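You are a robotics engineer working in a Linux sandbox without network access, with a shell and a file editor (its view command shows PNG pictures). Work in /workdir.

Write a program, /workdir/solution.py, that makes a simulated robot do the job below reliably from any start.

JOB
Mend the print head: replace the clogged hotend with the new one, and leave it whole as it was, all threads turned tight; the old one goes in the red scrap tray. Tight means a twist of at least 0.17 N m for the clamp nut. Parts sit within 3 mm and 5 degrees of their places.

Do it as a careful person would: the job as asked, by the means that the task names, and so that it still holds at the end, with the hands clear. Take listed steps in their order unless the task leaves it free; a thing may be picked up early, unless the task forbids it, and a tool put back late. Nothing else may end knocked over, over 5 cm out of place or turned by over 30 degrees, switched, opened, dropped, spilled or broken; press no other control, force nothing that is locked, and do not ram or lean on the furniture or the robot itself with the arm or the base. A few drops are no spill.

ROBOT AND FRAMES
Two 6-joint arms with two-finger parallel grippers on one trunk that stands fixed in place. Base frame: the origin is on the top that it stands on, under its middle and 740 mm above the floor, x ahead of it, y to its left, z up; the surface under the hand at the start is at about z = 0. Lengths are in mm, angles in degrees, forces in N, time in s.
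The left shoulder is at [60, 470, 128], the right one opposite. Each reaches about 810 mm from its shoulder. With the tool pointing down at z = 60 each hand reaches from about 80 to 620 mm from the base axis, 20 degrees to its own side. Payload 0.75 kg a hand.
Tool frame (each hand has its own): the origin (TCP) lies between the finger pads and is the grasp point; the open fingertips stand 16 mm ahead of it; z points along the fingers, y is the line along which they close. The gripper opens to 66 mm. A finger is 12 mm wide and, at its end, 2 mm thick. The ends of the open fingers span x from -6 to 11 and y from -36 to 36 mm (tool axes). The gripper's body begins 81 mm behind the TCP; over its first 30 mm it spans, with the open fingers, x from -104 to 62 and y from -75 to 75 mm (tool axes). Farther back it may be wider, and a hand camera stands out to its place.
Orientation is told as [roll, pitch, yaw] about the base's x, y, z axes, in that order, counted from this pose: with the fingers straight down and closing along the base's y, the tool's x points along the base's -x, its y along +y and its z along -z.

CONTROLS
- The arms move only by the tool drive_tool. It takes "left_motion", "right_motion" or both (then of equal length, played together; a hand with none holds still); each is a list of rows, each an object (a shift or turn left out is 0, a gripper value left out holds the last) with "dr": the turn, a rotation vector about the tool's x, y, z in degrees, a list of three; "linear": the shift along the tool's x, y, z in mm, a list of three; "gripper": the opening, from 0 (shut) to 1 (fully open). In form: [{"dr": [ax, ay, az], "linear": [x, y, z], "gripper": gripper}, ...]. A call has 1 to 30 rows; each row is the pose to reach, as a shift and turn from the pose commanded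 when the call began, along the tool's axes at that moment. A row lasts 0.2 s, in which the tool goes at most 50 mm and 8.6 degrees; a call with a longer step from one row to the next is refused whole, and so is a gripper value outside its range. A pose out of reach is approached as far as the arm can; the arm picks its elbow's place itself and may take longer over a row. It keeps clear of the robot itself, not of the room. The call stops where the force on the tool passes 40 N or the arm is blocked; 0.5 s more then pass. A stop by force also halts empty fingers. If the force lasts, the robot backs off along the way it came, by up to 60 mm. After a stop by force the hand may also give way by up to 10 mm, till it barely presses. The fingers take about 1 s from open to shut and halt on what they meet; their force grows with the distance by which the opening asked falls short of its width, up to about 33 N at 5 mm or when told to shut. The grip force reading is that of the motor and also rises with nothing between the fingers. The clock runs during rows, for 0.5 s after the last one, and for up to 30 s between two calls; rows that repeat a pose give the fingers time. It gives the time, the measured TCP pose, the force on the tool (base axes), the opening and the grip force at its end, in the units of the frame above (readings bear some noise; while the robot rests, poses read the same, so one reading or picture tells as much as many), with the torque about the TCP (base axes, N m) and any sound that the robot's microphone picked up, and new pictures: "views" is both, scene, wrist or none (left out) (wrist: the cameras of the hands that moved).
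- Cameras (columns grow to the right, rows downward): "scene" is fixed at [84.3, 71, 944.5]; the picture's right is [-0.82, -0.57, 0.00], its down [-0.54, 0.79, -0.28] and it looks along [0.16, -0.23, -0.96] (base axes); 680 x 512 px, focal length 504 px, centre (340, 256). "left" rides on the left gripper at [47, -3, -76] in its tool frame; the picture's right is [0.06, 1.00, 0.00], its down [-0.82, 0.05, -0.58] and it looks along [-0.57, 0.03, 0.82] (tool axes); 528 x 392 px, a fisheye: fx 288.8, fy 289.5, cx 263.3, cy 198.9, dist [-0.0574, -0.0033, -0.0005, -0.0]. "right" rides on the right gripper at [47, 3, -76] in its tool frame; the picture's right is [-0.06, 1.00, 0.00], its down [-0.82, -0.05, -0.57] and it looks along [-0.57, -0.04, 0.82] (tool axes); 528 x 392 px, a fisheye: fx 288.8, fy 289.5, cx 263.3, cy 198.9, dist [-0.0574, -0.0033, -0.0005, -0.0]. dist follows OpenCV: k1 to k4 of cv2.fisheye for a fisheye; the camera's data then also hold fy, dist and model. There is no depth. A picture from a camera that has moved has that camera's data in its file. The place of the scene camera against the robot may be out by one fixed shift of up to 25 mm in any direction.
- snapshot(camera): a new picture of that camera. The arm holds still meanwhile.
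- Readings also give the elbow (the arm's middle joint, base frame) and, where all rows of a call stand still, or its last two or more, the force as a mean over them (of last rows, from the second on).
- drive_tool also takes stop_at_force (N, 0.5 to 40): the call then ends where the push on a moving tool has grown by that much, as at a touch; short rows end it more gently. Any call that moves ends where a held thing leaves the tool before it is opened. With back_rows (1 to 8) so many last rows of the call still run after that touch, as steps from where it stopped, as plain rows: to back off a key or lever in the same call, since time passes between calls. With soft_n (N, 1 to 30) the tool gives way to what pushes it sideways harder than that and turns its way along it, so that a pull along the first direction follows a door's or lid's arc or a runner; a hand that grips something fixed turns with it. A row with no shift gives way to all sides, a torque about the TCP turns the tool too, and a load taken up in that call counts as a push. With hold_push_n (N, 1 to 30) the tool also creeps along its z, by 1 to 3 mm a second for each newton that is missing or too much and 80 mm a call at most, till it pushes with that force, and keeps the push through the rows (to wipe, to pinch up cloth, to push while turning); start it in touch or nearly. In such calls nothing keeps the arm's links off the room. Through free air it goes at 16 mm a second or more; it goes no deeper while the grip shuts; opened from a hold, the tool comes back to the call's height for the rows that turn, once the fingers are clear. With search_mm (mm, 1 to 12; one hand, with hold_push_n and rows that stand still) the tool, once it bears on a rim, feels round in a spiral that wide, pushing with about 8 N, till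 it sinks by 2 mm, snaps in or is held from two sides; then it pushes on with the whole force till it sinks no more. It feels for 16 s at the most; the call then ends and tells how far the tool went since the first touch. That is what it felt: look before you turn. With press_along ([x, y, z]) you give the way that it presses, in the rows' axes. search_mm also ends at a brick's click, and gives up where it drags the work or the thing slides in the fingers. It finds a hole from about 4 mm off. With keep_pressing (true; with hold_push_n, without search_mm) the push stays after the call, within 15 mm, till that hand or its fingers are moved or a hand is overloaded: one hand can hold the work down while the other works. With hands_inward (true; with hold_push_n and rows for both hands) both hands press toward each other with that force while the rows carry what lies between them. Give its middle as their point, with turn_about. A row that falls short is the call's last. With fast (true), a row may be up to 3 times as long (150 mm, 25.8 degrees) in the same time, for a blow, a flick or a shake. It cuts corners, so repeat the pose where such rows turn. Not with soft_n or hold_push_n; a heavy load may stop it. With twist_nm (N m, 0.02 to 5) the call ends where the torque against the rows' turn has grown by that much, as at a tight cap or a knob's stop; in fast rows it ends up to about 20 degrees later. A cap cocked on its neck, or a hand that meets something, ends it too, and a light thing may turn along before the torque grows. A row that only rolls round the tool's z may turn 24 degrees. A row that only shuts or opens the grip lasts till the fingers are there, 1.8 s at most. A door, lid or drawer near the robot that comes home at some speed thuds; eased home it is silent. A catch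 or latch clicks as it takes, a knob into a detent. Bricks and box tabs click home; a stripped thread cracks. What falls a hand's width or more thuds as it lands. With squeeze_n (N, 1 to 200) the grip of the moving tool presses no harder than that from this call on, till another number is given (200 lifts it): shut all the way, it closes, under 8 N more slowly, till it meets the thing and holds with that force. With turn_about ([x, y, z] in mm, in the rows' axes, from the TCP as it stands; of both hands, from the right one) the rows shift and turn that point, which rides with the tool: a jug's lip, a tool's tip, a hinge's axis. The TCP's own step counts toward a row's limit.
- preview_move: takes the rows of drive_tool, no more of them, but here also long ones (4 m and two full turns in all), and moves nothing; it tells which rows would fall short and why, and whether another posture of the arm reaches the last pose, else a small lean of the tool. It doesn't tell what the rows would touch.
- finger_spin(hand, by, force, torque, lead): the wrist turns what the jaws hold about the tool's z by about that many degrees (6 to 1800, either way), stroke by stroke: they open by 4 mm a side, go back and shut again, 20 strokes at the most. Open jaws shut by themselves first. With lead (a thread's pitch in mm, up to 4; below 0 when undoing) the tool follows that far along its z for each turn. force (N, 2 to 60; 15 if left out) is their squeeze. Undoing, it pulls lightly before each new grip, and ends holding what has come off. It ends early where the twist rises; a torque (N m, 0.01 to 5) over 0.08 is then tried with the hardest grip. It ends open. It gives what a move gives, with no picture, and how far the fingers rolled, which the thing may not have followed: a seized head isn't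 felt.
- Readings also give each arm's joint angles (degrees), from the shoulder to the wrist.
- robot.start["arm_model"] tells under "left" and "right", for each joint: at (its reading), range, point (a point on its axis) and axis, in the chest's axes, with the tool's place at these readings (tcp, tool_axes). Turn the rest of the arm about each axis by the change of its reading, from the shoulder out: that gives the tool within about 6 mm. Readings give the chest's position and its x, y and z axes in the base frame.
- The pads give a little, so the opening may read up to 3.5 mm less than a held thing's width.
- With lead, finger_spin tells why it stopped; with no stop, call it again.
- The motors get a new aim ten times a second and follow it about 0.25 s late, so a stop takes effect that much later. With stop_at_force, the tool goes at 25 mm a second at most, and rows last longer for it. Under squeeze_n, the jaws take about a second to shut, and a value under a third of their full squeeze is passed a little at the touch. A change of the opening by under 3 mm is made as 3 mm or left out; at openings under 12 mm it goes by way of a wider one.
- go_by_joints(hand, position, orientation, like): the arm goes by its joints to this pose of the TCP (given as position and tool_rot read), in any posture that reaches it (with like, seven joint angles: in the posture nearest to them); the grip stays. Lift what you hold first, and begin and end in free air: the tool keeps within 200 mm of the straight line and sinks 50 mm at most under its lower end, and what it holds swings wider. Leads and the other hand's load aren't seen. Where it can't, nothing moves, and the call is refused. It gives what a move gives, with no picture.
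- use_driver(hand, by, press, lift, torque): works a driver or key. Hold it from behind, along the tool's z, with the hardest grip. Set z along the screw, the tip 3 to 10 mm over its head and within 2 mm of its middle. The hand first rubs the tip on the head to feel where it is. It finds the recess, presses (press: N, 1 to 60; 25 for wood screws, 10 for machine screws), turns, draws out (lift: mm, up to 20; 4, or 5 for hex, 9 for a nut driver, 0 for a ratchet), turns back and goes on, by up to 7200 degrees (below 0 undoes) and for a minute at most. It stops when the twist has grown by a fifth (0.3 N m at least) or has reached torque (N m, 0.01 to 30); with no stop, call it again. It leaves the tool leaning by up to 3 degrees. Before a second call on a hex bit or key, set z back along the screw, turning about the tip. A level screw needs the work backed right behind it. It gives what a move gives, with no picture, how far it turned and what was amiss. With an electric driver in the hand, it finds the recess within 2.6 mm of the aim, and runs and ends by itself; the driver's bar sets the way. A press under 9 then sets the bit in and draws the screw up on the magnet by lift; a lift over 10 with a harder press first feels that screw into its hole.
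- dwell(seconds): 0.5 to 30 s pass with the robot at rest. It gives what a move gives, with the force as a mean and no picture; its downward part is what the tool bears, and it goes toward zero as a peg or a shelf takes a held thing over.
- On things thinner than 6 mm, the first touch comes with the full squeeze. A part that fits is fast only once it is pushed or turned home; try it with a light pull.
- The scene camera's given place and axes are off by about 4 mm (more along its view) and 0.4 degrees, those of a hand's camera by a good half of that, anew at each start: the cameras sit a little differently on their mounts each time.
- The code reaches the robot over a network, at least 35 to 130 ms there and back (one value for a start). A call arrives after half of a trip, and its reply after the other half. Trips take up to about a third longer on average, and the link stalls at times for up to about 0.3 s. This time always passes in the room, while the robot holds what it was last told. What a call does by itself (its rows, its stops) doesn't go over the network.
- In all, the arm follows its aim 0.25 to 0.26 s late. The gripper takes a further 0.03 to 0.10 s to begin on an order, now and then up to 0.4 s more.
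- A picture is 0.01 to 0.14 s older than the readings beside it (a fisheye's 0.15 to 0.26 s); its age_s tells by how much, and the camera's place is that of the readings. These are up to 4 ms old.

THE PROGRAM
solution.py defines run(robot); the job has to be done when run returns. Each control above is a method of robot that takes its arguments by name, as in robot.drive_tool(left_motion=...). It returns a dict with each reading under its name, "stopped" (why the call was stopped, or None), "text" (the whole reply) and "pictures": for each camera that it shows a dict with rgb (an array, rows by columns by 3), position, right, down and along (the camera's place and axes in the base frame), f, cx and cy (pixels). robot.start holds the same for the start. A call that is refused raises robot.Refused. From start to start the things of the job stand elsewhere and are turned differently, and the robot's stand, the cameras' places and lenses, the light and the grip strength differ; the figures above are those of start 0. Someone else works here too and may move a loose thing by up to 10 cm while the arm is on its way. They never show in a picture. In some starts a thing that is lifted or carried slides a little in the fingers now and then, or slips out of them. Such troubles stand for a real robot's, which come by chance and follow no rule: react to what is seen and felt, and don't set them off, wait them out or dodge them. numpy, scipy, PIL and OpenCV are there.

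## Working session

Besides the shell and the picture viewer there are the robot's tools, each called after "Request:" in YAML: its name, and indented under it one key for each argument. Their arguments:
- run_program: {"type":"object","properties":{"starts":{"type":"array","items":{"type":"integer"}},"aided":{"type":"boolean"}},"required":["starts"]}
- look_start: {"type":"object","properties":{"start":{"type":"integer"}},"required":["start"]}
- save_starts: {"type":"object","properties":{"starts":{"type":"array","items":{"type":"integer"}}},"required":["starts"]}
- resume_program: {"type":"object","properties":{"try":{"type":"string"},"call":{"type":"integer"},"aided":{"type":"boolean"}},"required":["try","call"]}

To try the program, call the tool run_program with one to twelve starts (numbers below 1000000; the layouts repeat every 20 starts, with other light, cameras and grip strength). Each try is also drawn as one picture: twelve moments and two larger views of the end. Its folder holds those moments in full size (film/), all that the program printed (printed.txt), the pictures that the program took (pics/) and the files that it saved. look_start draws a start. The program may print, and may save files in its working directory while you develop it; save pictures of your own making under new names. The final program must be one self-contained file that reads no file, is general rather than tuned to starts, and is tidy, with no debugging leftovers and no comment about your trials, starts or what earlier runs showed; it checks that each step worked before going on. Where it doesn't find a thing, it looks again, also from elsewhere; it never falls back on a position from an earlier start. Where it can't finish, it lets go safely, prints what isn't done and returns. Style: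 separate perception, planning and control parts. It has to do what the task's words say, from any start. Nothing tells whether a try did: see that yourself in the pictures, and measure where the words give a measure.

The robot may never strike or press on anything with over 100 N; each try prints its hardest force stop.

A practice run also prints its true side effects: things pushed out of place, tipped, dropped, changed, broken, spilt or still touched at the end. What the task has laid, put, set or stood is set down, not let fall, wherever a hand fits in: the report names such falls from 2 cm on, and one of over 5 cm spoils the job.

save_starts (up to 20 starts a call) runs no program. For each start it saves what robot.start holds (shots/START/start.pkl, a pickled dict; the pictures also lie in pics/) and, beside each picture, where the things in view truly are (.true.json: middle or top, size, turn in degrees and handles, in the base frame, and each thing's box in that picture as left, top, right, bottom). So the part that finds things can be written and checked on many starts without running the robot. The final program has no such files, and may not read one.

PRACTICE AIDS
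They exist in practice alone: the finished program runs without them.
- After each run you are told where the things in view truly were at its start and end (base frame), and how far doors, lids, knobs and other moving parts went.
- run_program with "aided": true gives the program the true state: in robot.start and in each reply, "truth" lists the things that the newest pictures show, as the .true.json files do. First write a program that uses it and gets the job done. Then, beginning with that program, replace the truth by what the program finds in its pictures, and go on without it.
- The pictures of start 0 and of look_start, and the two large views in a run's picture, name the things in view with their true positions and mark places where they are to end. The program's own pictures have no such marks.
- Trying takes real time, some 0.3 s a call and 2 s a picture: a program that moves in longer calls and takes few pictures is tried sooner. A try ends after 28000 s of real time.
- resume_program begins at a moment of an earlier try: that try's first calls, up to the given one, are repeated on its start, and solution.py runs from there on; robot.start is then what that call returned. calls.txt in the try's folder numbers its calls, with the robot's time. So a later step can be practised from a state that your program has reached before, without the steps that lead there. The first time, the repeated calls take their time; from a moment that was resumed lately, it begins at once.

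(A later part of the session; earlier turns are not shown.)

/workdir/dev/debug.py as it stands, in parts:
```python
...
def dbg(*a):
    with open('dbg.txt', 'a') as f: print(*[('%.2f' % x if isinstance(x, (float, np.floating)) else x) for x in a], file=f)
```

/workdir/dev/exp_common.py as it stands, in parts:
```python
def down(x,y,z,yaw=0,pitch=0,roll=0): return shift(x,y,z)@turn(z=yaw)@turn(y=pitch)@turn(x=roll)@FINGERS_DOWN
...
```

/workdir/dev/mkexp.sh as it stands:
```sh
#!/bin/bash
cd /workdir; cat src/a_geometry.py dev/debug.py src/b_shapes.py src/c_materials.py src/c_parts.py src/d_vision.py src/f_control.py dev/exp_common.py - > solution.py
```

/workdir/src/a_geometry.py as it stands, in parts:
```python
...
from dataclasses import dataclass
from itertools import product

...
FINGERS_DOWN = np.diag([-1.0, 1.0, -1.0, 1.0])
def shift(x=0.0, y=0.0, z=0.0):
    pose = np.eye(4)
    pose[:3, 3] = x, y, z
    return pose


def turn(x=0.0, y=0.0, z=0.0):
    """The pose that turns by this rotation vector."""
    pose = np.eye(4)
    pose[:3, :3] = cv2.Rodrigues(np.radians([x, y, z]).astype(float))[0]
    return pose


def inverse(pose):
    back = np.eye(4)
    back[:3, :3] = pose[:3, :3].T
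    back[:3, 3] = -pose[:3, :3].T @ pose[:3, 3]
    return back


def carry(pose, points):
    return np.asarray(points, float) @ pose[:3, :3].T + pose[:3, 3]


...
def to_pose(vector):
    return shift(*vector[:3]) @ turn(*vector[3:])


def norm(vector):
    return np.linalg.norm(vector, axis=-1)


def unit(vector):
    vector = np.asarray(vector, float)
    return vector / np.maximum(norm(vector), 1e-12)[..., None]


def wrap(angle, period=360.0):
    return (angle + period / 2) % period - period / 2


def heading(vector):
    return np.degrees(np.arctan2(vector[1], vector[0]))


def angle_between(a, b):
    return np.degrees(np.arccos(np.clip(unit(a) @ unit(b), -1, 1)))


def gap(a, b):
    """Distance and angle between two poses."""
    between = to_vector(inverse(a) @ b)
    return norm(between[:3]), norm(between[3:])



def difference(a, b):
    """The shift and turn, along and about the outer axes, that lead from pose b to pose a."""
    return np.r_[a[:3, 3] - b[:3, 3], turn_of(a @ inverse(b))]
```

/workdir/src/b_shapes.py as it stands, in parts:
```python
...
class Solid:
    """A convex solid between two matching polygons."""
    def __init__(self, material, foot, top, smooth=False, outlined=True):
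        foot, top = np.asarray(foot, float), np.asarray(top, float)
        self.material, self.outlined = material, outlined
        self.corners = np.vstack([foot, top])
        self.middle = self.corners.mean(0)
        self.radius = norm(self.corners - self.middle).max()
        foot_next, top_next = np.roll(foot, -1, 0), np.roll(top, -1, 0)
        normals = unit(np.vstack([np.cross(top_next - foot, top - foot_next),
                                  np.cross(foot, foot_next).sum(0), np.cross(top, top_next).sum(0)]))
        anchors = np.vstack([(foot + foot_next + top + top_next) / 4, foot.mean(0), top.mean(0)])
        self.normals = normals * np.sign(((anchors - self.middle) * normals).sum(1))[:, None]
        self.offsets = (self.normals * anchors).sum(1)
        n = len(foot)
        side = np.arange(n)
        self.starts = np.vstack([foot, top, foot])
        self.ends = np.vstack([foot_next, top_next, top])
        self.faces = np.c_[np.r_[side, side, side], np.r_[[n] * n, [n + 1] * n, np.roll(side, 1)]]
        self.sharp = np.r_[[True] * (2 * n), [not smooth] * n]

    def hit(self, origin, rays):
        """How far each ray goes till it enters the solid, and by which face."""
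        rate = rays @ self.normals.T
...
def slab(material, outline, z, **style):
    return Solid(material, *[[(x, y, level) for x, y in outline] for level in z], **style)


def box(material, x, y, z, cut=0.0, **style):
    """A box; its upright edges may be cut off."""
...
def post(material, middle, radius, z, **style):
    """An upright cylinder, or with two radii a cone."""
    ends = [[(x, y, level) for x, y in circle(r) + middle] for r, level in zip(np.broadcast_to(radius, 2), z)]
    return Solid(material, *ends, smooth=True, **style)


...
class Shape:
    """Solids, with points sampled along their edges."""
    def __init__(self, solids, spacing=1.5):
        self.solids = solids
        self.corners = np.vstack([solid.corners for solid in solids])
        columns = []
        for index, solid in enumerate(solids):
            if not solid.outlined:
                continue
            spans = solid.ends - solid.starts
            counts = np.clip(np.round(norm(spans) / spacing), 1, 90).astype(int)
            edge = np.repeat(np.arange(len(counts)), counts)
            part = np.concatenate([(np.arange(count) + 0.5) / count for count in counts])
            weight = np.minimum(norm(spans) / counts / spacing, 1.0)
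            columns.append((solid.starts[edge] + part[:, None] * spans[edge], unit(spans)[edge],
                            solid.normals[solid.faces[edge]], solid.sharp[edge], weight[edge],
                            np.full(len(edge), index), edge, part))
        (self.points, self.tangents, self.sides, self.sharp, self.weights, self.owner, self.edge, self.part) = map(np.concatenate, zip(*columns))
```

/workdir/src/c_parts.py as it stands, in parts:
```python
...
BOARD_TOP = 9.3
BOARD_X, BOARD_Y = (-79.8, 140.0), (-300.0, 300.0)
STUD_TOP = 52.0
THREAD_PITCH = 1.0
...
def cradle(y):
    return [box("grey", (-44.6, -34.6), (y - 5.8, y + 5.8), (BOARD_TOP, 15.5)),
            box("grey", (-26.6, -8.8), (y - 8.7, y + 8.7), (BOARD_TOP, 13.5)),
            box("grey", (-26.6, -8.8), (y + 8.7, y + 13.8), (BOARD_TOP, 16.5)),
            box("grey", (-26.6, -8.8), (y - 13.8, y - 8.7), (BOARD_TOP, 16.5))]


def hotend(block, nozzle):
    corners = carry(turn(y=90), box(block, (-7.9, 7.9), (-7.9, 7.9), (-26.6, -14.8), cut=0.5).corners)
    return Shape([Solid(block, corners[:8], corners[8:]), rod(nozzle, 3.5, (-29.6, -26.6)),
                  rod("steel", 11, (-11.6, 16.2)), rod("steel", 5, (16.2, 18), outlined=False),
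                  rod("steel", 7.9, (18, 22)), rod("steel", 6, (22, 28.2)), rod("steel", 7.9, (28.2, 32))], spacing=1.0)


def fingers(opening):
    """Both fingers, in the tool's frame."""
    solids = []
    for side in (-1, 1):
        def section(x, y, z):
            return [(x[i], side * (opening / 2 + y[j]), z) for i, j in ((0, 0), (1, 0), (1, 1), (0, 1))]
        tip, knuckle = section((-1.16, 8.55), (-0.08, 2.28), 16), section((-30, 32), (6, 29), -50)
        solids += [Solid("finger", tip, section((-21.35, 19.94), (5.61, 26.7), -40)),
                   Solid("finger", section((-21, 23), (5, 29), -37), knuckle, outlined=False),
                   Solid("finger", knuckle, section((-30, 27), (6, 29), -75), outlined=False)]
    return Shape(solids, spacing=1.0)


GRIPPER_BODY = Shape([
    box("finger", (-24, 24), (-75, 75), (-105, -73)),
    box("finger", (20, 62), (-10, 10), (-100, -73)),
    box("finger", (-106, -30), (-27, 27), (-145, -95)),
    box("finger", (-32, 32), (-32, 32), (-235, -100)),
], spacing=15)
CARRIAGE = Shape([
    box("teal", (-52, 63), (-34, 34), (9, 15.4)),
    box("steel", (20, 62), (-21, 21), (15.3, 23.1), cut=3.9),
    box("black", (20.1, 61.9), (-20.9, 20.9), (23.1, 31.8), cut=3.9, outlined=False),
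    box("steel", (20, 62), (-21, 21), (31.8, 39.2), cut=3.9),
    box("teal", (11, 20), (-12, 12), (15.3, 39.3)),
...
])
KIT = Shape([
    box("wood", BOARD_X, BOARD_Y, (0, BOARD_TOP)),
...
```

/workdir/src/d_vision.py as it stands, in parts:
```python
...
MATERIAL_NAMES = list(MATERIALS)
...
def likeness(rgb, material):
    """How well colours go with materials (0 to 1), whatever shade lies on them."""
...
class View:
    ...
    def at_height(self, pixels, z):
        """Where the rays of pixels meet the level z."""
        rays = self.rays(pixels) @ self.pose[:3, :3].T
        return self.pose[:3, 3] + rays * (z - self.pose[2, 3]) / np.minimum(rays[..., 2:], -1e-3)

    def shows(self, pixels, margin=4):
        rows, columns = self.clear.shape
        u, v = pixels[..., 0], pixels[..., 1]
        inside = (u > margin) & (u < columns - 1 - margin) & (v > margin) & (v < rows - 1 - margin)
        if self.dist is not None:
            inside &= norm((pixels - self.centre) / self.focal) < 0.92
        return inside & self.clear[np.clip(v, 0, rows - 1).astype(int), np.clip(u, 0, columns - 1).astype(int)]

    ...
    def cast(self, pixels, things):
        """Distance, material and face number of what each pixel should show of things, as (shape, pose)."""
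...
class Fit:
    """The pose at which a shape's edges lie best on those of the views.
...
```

```bash
cd /workdir && python3 - <<'E'
s=open('src/a_geometry.py').read()
s=s.replace('''    return norm(between[:3]), norm(between[3:])



''','''    return norm(between[:3]), norm(between[3:])


''')
s+='''

def at_level(pose, z):
    return shift(z=z - pose[2, 3]) @ pose


def tilt_of(pose):
    return angle_between(pose[:3, 2], (0, 0, 1))


def within(points, x, y):
    return (points[..., 0] > x[0]) & (points[..., 0] < x[1]) & (points[..., 1] > y[0]) & (points[..., 1] < y[1])
'''
open('src/a_geometry.py','w').write(s)

s=open('src/b_shapes.py').read()
s=s.replace('''        self.sharp = np.r_[[True] * (2 * n), [not smooth] * n]
''','''        self.sharp = np.r_[[True] * (2 * n), [not smooth] * n]
        rings = [ring[::4] if smooth else np.vstack([ring, (ring + np.roll(ring, 1, 0)) / 2]) for ring in (foot, top)]
        self.skin = np.linspace(*rings, 6).reshape(-1, 3)
''')
s=s.replace('''        columns = []
''','''        self.skin = np.vstack([solid.skin for solid in solids])
        columns = []
''')
open('src/b_shapes.py','w').write(s)

s=open('src/c_parts.py').read()
a=s.index('KIT = Shape(['); 
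s=s[:a]+'''FIXTURES = Shape([
    box("grey", (-59, 70.5), (-40.4, 40.4), (BOARD_TOP, 15.1)),
    box("black", (-52.7, 64.7), (-34.7, 34.7), (9, 15.12), outlined=False),
    *cradle(125), *cradle(200), *CARRIAGE.solids,
])
PLANK = box("wood", BOARD_X, BOARD_Y, (0, BOARD_TOP))
GROUND = Shape([PLANK, box("grey", (-900, 900), (-900, 900), (-50, 0))], spacing=100)
BEHIND_BOARD = Shape([Solid("label", *[[(x, -600, z), (x, 600, z), (600, 600, z), (600, -600, z)]
                                       for x, z in ((160, 0), (270, 270))])], spacing=100)
CAMERA_POLE = Shape([post("grey", (0, 0), 50, (0, 90)), post("grey", (0, 0), 30, (90, 900))], spacing=100)


@dataclass(eq=False)
class Part:
    """A loose thing."""

    name: str
    shape: Shape
    colour: str               # the material that it is spotted by
    patch: float              # how many square mm of that show, roughly
    twins: list               # the turns that leave it looking the same
    stances: list             # the turns in which it can lie on a flat top
    seat: np.ndarray = None   # its pose in the print head
    entry: float = 0.0        # how far over its seat it can first meet the head
    grips: list = None        # the tool's poses on it that suit the print head, the best first
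    loose_grips: list = None  # those that serve to move it or to turn it over


def turns(axis, step, span=360):
    return [turn(**{axis: angle}) for angle in range(0, span, step)]


def grips(pinch, pad, leans, rolls=(0,), yaws=(0,)):
    """Tool poses with the point pad of the tool on the point pinch of a part.

    The tool leans toward its camera, which then sees under what it holds.
    """
    return [shift(*pinch) @ turn(z=yaw) @ turn(x=roll) @ turn(y=-lean) @ FINGERS_DOWN @ inverse(shift(*pad))
            for lean, roll, yaw in product(leans, rolls, yaws)]


ALL_ROUND = range(0, 360, 15)
HOTEND_ROLLS = sorted(range(-24, 25, 4), key=abs)

KIT = Part("repair kit", Shape([PLANK, box("label", (-76, -62), (-50, 50), (8, BOARD_TOP + 0.2)), *FIXTURES.solids]),
           "teal", 3500, [np.eye(4)], [np.eye(4)])
TRAY = Part("scrap tray", Shape([
    box("red", (-53, 53), (-63, 63), (0, TRAY_FLOOR), cut=3),
    *[box("red", x, (-62, 62), (1, 21.7)) for x in ((-55, -52), (52, 55))],
    *[box("red", (-52, 52), y, (1, 21.7)) for y in ((-65, -62), (62, 65))],
], spacing=3.0), "red", 14000, turns("z", 180), [np.eye(4)])
SHROUD = Part("fan shroud", Shape([
    box("yellow", (-16, 16), (-28, 28), (30.7, 32.7)),
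    box("yellow", (-16, 16), (26, 28), (0, 30.7)),
    box("yellow", (-16, 16), (-28, -26), (0, 30.7)),
    *[post("yellow", (0, y), 5.4, (0, 30.7), outlined=False) for y in (-22.5, 22.5)],
    box("black", (-15, 15), (-15, 15), (32.7, 42.7), cut=1.2),
    post("white", (0, 0), 5.85, (35, 42.72)),
], spacing=1.0), "yellow", 1300, turns("z", 180), turns("y", 90, 270) + [turn(x=90)],
    seat=shift(-31, 0, 15.3), entry=8.5,
    grips=grips((1, 0, 26), (3, 0, 8), (20,)), loose_grips=grips((0, 0, 20), (3, 0, 10), ALL_ROUND, yaws=(0, 90)))
NUT = Part("clamp nut", Shape([
    post("red", (0, 0), 11.57, (0, 14)),
    post("brass", (0, 0), 4.8, (-0.02, 14.02)),
], spacing=1.0), "red", 500, turns("z", 10), turns("y", 90, 180),
    seat=shift(0, -18, 45), entry=7.5,
    grips=grips((0, 0, 7), (0, 0, 12), (0,)), loose_grips=grips((0, 0, 7), (3, 0, 12), ALL_ROUND))
CLAMP = Part("hotend clamp", Shape([
    box("orange", (-2.6, 2.6), (-12, 12), (6.3, 14)),
    *[box("orange", (-2.55, 2.55), y, (0.3, 6.3)) for y in ((-12, -6.3), (6.3, 12))],
    *[post("orange", (0, y), 6.9, (0, 14)) for y in (-18, 18)],
    *[post("black", (0, y), 3.1, (-0.02, 14.02)) for y in (-18, 18)],
], spacing=1.0), "orange", 550, turns("z", 180), turns("y", 90, 270),
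    seat=shift(0, 0, 31), entry=21.5,
    grips=grips((0, 0, 8), (3, 0, 12), (15,)), loose_grips=grips((0, 0, 7), (3, 0, 13), ALL_ROUND))
OLD, NEW = (Part(name, hotend(block, nozzle), block, 280, turns("x", 90), turns("x", 30, 90),
                 seat=shift(-25, 0, 31), entry=8.5, grips=grips((5, 0, 0), (3, 0, 11), (15, 5), HOTEND_ROLLS),
                 loose_grips=grips((2, 0, 0), (3, 0, 11), (0, 15, -15, 30, -30), HOTEND_ROLLS, (0, 180)))
            for name, block, nozzle in (("clogged hotend", "burnt", "burnt"), ("new hotend", "blue", "brass")))
'''
s=s.replace("STUD_TOP = 52.0","TRAY_FLOOR = 3.5\nSTUD_TOP = 52.0")
open('src/c_parts.py','w').write(s)
E
cat > src/e_finding.py <<'E'


# =============================================================================
# Perception: finding the things
# =============================================================================

BENCH_X, BENCH_Y = (-320.0, 165.0), (-400.0, 400.0)
BACKGROUNDS = ("wood", "mat", "grey")
CONVINCING = 0.2


def colour_balance(rgb):
    """Gains for red, green and blue that make the greys in a picture grey, and then the wood like wood."""
    colours = rgb[::2, ::2].reshape(-1, 3).astype(float)
    colours = colours[(colours.min(1) > 20) & (colours.max(1) > 50) & (colours.max(1) < 250)]
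    gains = np.ones(3)
    for colour, spread in (((100, 100, 100), 0.3), ((149, 124, 87), 0.2)):
        ratios = colours * gains / np.array(colour)
        ratios = ratios / ratios[:, 1:2]
        alike = ratios[norm(np.log(ratios)) < spread]
        if len(alike) > 1000:
            gains = gains / np.median(alike, 0)
    return gains


def coloured(view, material):
    """Which pixels show this material rather than the bench."""
    rgb = cv2.GaussianBlur(view.rgb, (0, 0), 0.8)
    like, *rivals = (likeness(rgb, MATERIAL_NAMES.index(name)) for name in (material, *BACKGROUNDS))
    return (like > 0.4) & (like >= np.max(rivals, 0)) & view.clear


def patches(view, part, others):
    """The middle pixels of patches on the bench that have the part's colour and about its size."""
    mask = coloured(view, part.colour)
    pixels = np.argwhere(mask)[:, ::-1]
    points = view.at_height(pixels, 20)
    keep = view.shows(pixels) & ((part is KIT) | within(points, BENCH_X, BENCH_Y))
    keep[keep] = view.cast(pixels[keep], others)[1] != MATERIAL_NAMES.index(part.colour)
    if not keep.any():
        return []
    mask[mask] = keep
    pixels, sizes = pixels[keep], norm(points[keep] - view.pose[:3, 3]) / view.focal[0]
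    bridge = 1 + int(0.35 * np.sqrt(part.patch) / np.median(sizes))
    labels = cv2.connectedComponents(cv2.dilate(mask.astype(np.uint8), np.ones((bridge, bridge), np.uint8)))[1][mask]
    oddness = np.abs(np.log(np.bincount(labels, sizes ** 2) / part.patch + 1e-9))
    return [pixels[labels == label].mean(0) for label in np.argsort(oddness)[:4] if oddness[label] < 1.6]


def rendering(view, shape, pose, others):
    """Sample pixels that should show the shape, and the material of each."""
    corners = np.clip(view.pixels(carry(pose, shape.points[::3])), 0, view.clear.shape[::-1])
    count = 90 if shape is KIT.shape else 28
    pixels = np.stack(np.meshgrid(*np.linspace(corners.min(0), corners.max(0), count).T), -1).reshape(-1, 2)
    pixels = pixels[view.shows(pixels)]
    distance, material, _ = view.cast(pixels, [(shape, pose)])
    seen = np.isfinite(distance)
    seen[seen] = view.cast(pixels[seen], others)[0] > distance[seen] - 1
    return pixels[seen], material[seen]


def colour_match(view, shape, pose, others):
    """How well the picture has the shape's colours where it should, each material counting alike (0 to 1)."""
    pixels, materials = rendering(view, shape, pose, others)
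    if len(pixels) < 20:
        return 0.0
    weights = 1 / (np.bincount(materials)[materials] + 0.1 * len(pixels))
    return np.average(likeness(view.colours(pixels), materials), weights=weights)


def rated_fit(view, shape, guess, slack, others, reaches=(10, 5, 3), **options):
    """A fit, with a merit that rates edges and colours together."""
    fit = Fit([view], shape, guess, slack, others, reaches, **options)
    fit.merit = fit.score * colour_match(view, shape, fit.pose, others)
    return fit


def best(fits):
    """The best of these fits if it is convincing, else None."""
    fits = [fit for fit in fits if fit]
    dbg("      merits", np.array([fit.merit for fit in fits]))  #DEV
    return max((fit for fit in fits if fit.merit > CONVINCING), key=lambda fit: fit.merit, default=None)


def fit_near(view, part, guess, slack, others, pivot=None):
    """Fit a part that should be within a few times slack of the guess."""
    pivot = guess if pivot is None else pivot
    nudges = [np.zeros(6)] + [sign * axis * slack for axis in np.eye(6) for sign in (-1, 1)
                              if axis @ slack >= axis @ (3, 3, 3, 8, 8, 8)]
    starts = [pivot @ to_pose(nudge) @ inverse(pivot) @ guess for nudge in nudges]
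    return best(rated_fit(view, part.shape, guess, slack, others, pivot=pivot, start=start) for start in starts)


def laid(part, stance, x, y, yaw=0.0):
    """The part's pose when it lies on the board or the table."""
    level = BOARD_TOP if part is not KIT and within(np.array([x, y]), BOARD_X, BOARD_Y) else 0.0
    return shift(x, y, level - carry(stance, part.shape.corners)[:, 2].min()) @ turn(z=yaw) @ stance


def aimed(view, part, pose, pixel, others):
    """The pose, shifted on the level till the part's colour would be centred on the pixel."""
    pixels, materials = rendering(view, part.shape, pose, others)
    marked = pixels[materials == MATERIAL_NAMES.index(part.colour)]
    if not len(marked):
        return pose
    wanted, drawn = view.at_height(np.array([pixel, marked.mean(0)]), 20)
    return shift(*(wanted - drawn)) @ pose


def fit_at_patch(view, part, pixel, others):
    """Fit a part that lies in any stance and heading where this pixel looks."""
    x, y, _ = view.at_height(pixel, 20)
    poses = [aimed(view, part, laid(part, stance, x, y, yaw), pixel, others)
             for stance in part.stances for yaw in ALL_ROUND]
    poses.sort(key=lambda pose: -colour_match(view, part.shape, pose, others))
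    return best(rated_fit(view, part.shape, pose, (6, 6, 4, 6, 6, 10), others) for pose in poses[:10])


def search(view, part, others):
    """The best fit of the part at any patch of its colour."""
    return best(fit_at_patch(view, part, pixel, others) for pixel in patches(view, part, others))


def fit_kit(view, tool, others):
    """Fit the kit in a hand's picture, about the tool; search more widely where that comes out poor."""
    fit = rated_fit(view, KIT.shape, np.eye(4), (2, 2, 2, 1, 1, 1), others, (8, 3), pivot=tool)
    if fit.merit > 0.33 and norm(fit.state) < 2.5:
        return fit
    starts = [view.pose @ turn(x, y) @ inverse(view.pose) for x, y in product((0, -4, 4), repeat=2)]
    return best(rated_fit(view, KIT.shape, np.eye(4), (8, 8, 8, 4, 4, 4), others, (24, 12, 6, 3), pivot=tool, start=start)
                for start in starts + [fit.pose])


def fit_mount(view, mount, opening):
    """The camera's true pose on the tool, from where the fingers show; None if they are not made out."""
    view.pose = mount
    fit = Fit([view], fingers(opening), np.eye(4), (2, 2, 2, 0.2, 0.2, 0.2), reaches=(16, 8, 4, 2), pivot=mount)
    dbg("mount", fit.score, fit.state)  #DEV
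    return inverse(fit.pose) @ mount if fit.score > 0.35 else None


def is_bare(view, part, pose, others):
    """Whether only wood shows where the part is to stand."""
    footprint = cv2.convexHull(carry(pose, part.shape.corners)[:, :2].astype(np.float32))[:, 0]
    patch = Shape([slab("wood", cv2.boxPoints(cv2.minAreaRect(footprint)), (BOARD_TOP, BOARD_TOP + 1))])
    pixels, materials = rendering(view, patch, np.eye(4), others)
    return len(pixels) < 20 or np.mean(likeness(view.colours(pixels), materials) < 0.15) < 0.15


def nearest_twin(part, pose, like):
    """Of the poses in which the part looks the same, the one turned least from like."""
    return min((pose @ twin for twin in part.twins), key=lambda twin: gap(twin, like)[1])


class Bench:
    """Where the things are, as far as known; what a hand holds is not listed."""

    def __init__(self):
        self.poses = {KIT: np.eye(4), **{part: part.seat for part in (SHROUD, NUT, CLAMP, OLD)}}

    def things(self, *but):
        return [(part.shape, pose) for part, pose in self.poses.items() if part not in but]

    def off_seat(self, part):
        """The part's distance and angle from its seat."""
        if part not in self.poses:
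            return np.inf, np.inf
        distance, angle = gap(nearest_twin(part, self.poses[part], part.seat), part.seat)
        return distance, tilt_of(self.poses[part]) if part is NUT else angle

    def in_tray(self, part):
        if part not in self.poses or TRAY not in self.poses:
            return False
        corners = carry(inverse(self.poses[TRAY]) @ self.poses[part], part.shape.corners)
        return within(corners, *np.c_[TRAY.shape.corners.min(0), TRAY.shape.corners.max(0)][:2]).all()
E
rm src/f_control.py
cat > src/f_planning.py <<'E'


# =============================================================================
# Planning: reach, room, routes and grips
# =============================================================================

JOINTS = [0, 1, 3, 4, 5, 6]


class Setback(Exception):
    """A step went wrong; it may be tried again."""


class Chain:
    """An arm's kinematics, in the base frame."""

    def __init__(self, start, side):
        model = start["arm_model"][side]
        chest = shift(*start["chest position"])
        chest[:3, :3] = np.array(start["chest axes"]).T
        self.zero = np.array(model["at"])[JOINTS]
        self.limits = np.array(model["range"])[JOINTS]
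        self.points = carry(chest, model["point"])[JOINTS]
        self.axes = unit(np.array(model["axis"])[JOINTS] @ chest[:3, :3].T)
        tool = shift(*model["tcp"])
        tool[:3, :3] = Rotation.from_matrix(np.array(model["tool_axes"]).T).as_matrix()
        self.tool = chest @ tool

    def solve(self, joints):
        """The tool's pose, its rates per degree of each joint, and a point on each joint."""
        link, points, axes = np.eye(4), [], []
        for point, axis, angle in zip(self.points, self.axes, joints - self.zero):
            points.append(carry(link, point))
            axes.append(link[:3, :3] @ axis)
            link = link @ shift(*point) @ turn(*(axis * angle)) @ shift(*-point)
        tool, points, axes = link @ self.tool, np.array(points), np.array(axes)
        return tool, np.vstack([np.radians(np.cross(axes, tool[:3, 3] - points)).T, axes.T]), points

    def pose(self, joints):
        return self.solve(joints)[0]

    def joints(self, pose, near):
        """The joint angles for a pose, nearest to the given ones; None where there are none."""
        joints = np.array(near, float)
        for _ in range(25):
            tool, rates, _ = self.solve(joints)
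            miss = difference(pose, tool)
            if np.abs(miss).max() < 1e-3:
                return joints
            step = np.linalg.solve(rates.T @ rates + 1e-4 * np.eye(6), rates.T @ miss)
            joints += step * min(1.0, 25 / np.abs(step).max())
        return None


class ArmModel:
    """Where an arm truly is in the work frame.

    Each joint's reading is off by a slowly changing angle, and the kit may be nudged on the table.
    A Kalman filter keeps track of both, from the hand's pictures of the kit.
    """

    def __init__(self, start, side):
        self.chain = Chain(start, side)
        self.surveyed = np.eye(4)
        self.errors = np.zeros(9)
        self.spread = np.diag(np.square([1.5, 1, 1, 2, 2, 2, 20, 20, 2]))
        self.corrected_at = self.chain.zero

    @property
    def frame(self):
        """The work frame in the base frame."""
        return shift(*self.errors[6:8]) @ self.surveyed @ turn(z=self.errors[8])

    def place_kit(self, frame):
        """Begin anew from a rough pose of the kit."""
        self.surveyed, self.errors[6:] = frame, 0
        self.spread[6:], self.spread[:, 6:] = 0, 0
        self.spread[6:, 6:] = np.diag(np.square([20, 20, 2]))

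    def pose(self, joints):
        return inverse(self.frame) @ self.chain.pose(joints + self.errors[:6])

    def correct(self, joints, fit):
        """Take in a fit of the kit about the tool."""
        seen = inverse(fit.pose) @ self.pose(joints)
        axes = np.kron(np.eye(2), (self.frame @ seen)[:3, :3])
        noise = axes @ fit.spread @ axes.T + 0.05 ** 2 * np.eye(6)
        travel = np.abs(joints - self.corrected_at) @ [1, 1, 1, 0.5, 0.5, 0.1]
        drift = np.array([1, 1, 1, 3, 3, 3]) * (1e-3 + 5e-4 * travel)
        nudge = np.array([1, 1, 0.1]) * (0.1 + max(0.0, norm(fit.state[:3]) - 1.5 - 0.05 * travel) ** 2)
        spread, before = self.spread + np.diag(np.r_[drift, nudge]), self.errors
        for _ in range(3):
            tool, rates, _ = self.chain.solve(joints + self.errors[:6])
            lever = np.radians(np.cross([0, 0, 1], tool[:3, 3] - self.frame[:3, 3]))
            rates = np.c_[rates, -np.eye(6)[:, :2], -np.r_[lever, 0, 0, 1]]
            gain = spread @ rates.T @ np.linalg.inv(rates @ spread @ rates.T + noise)
            self.errors = before + gain @ (difference(self.frame @ seen, tool) + rates @ (self.errors - before))
        self.spread, self.corrected_at = spread - gain @ rates @ spread, joints

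    def joints(self, pose, near=None):
        """The joint readings at which the tool truly has this pose; None where there are none."""
        goal = self.frame @ pose
        if near is None:
            bearing = heading(goal[:3, 3] - self.chain.points[0]) * self.chain.axes[0, 2]
            near = np.array([bearing, 15.0, 90.0, 0.0, 75.0, 0.0])
            tool, rates, _ = self.chain.solve(near)
            near[5] = difference(goal, tool)[5] * np.sign(rates[5, 5])
        joints = self.chain.joints(goal, near + self.errors[:6])
        return None if joints is None else wrap(joints - self.errors[:6])

    def is_easy(self, joints):
        """Whether these joint angles keep off their limits, and the forearm off the camera's pole."""
        if joints is None:
            return False
        margin = np.array([6, 6, 20, 6, 6, 8])
        elbow, _, wrist = self.chain.solve(joints + self.errors[:6])[2][2:5]
        inside = (joints > self.chain.limits[:, 0] + margin) & (joints < self.chain.limits[:, 1] - margin)
        return inside.all() and norm(np.linspace(elbow, wrist, 20)[:, :2]).min() > 85

    def reaches(self, pose):
        return self.is_easy(self.joints(pose))

    def line(self, start, goal, step):
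        """Joint angles that take the TCP straight from these joint angles to the goal; None if it cannot."""
        begin = self.pose(start)
        distance, angle = gap(begin, goal)
        end = self.joints(goal, start if angle < 30 else None)
        if end is None:
            return None
        count = int(max(distance / step, np.abs(end - start).max() / 7.5)) + 1
        path = []
        for share in np.arange(1, count + 1) / count:
            between = start + share * (end - start)
            pose = self.pose(between)
            pose[:3, 3] = begin[:3, 3] + share * (goal[:3, 3] - begin[:3, 3])
            path.append(self.joints(pose, between))
        return None if any(joints is None for joints in path) else path


def hand_points(opening):
    return np.vstack([fingers(opening).skin, GRIPPER_BODY.skin])


def clearance(points, things, enough=30.0):
    """The least distance from the points to the things; below zero where one is inside."""
    least = enough
    for shape, pose in things:
        local = carry(inverse(pose), points)
        local = local[local[:, 2] < shape.corners[:, 2].max() + least]
        for solid in shape.solids:
            near = local[norm(local - solid.middle) < solid.radius + max(least, 0)]
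            if len(near):
                least = min(least, (near @ solid.normals.T - solid.offsets).max(1).min())
    return least


def obstacles(model, bench, *but):
    fixed = [(FIXTURES, np.eye(4)), (BEHIND_BOARD, np.eye(4)), (CAMERA_POLE, inverse(model.frame))]
    return fixed + bench.things(KIT, *but)


def plan_route(model, bench, joints, goal, points, margin=11.0):
    """Poses that lead to the goal: straight up, across at the lowest clear level, straight down.

    points are those of the hand and its load, in the tool's frame.
    """
    start = model.pose(joints)
    things = obstacles(model, bench) + [(GROUND, np.eye(4))]
    detours = [[], [shift(x=-start[0, 3]) @ start, shift(x=-goal[0, 3]) @ goal]]
    for detour, rise in product(detours, range(0, 130, 6)):
        level = max(start[2, 3], goal[2, 3]) + rise
        corners = [at_level(pose, level) for pose in (start, *detour, goal)]
        path = [model.joints(corners[0], joints)]
        for corner in corners[1:]:
            if path[-1] is not None:
                path += model.line(path[-1], corner, 12) or [None]
        if path[-1] is None or not all(map(model.is_easy, path[3:-2])):
            continue
        if clearance(np.vstack([carry(model.pose(step), points) for step in path]), things, margin) >= margin:
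            return corners + [goal]
    raise Setback("there is no clear way for the hand")


@dataclass
class Move:
    """One hand takes a part from pose to target."""

    side: str
    part: Part
    pose: np.ndarray
    grip: np.ndarray
    target: np.ndarray


def width_in(part, grip):
    return np.ptp(carry(inverse(grip), part.shape.corners)[:, 1])


def opening_for(part, grip):
    return min(66, round(width_in(part, grip)) + 11)


def viewpoint(tool):
    """Where the hand's camera sees well what this tool pose would grip."""
    return shift(z=42) @ tool @ shift(x=15)


def room_for_hand(model, bench, part, pose, grip):
    """How far the open hand keeps from other things in this grip; below zero where it cannot grip so."""
    tool = pose @ grip
    points = carry(tool, hand_points(opening_for(part, grip)))
    sunk = min(0.0, clearance(carry(pose, part.shape.corners), [(GROUND, np.eye(4))]))
    if clearance(points, [(GROUND, np.eye(4))]) - sunk < 0.3:
        return -1.0
    room = clearance(points, obstacles(model, bench, part))
    return room if room < 0 or model.reaches(tool) and model.reaches(shift(z=15) @ viewpoint(tool)) else -1.0


def slant(tool):
    return tilt_of(tool @ FINGERS_DOWN)


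def plan_move(models, bench, part, choice, targets, spare=0.0):
    """The easiest way for one of the arms to take the part to one of the targets; None if there is none.

    The targets are all turned alike; spare is the room that the hand needs there.
    """
    options = []
    for grip in choice:
        there = slant(targets[0] @ grip)
        for twin in part.twins if there < 48 else []:
            pose = bench.poses[part] @ twin
            here, askew = slant(pose @ grip), abs(90 - angle_between((pose @ grip)[:3, 1], (0, 0, 1)))
            if here < 48 and askew < 27:
                cost = here ** 2 + there ** 2 + gap(grip, choice[0])[1] ** 2 * (choice is part.grips)
                options.append((cost + 3 * askew ** 2 + gap(pose, targets[0])[1], pose, grip))
    options.sort(key=lambda option: option[0])
    rooms = {}
    for least, side, index in product((4.0, 0.0), models, range(len(options))):
        _, pose, grip = options[index]
        if (side, index) not in rooms:
            rooms[side, index] = room_for_hand(models[side], bench, part, pose, grip)
        for target in targets if rooms[side, index] >= least else []:
            if room_for_hand(models[side], bench, part, target, grip) >= spare:
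                return Move(side, part, pose, grip, target)
    return None


def free_spots(model, bench, part, stance):
    """Poses on the bare board that this arm reaches, those nearest to the print head first."""
    places = sorted(product(range(-40, 111, 10), range(-260, 261, 10)), key=lambda place: norm(np.array(place)))
    things = obstacles(model, bench, part)
    poses = (laid(part, stance, x, y) for x, y in places if abs(y) > 60)
    spots = (pose for pose in poses if clearance(carry(pose, part.shape.skin) * (1, 1, 0) + (0, 0, 12), things) > 16
             and model.reaches(viewpoint(shift(*pose[:3, 3]) @ part.grips[0])))
    return list(islice(spots, 80))


def plan_fitting(models, bench, part):
    """How the right hand takes the part straight to its seat."""
    return plan_move({"right": models["right"]}, bench, part, part.grips, [part.seat])


def plan_parking(models, bench, part, choice):
    """How a hand stands the part on a free spot, upright or as nearly so as one grip allows."""
    for stance in (np.eye(4), turn(y=90), turn(y=-90))[:3 if tilt_of(bench.poses[part]) > 100 else 1]:
        spots = free_spots(models["right"], bench, part, stance)
        move = spots and plan_move(models, bench, part, choice, spots, spare=10.0)
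        if move:
            return move
    return None


def tray_spot(bench):
    """The old hotend's pose in the middle of the scrap tray."""
    x, y, z = bench.poses[TRAY][:3, 3]
    return shift(x, y, z + TRAY_FLOOR + 11)
E
sed -i 's/^from itertools import product/from functools import lru_cache\nfrom itertools import islice, product/' src/a_geometry.py
sed -i 's/^def fingers(opening):/@lru_cache(maxsize=64)\ndef fingers(opening):/' src/c_parts.py
```

```text
(no output)
```

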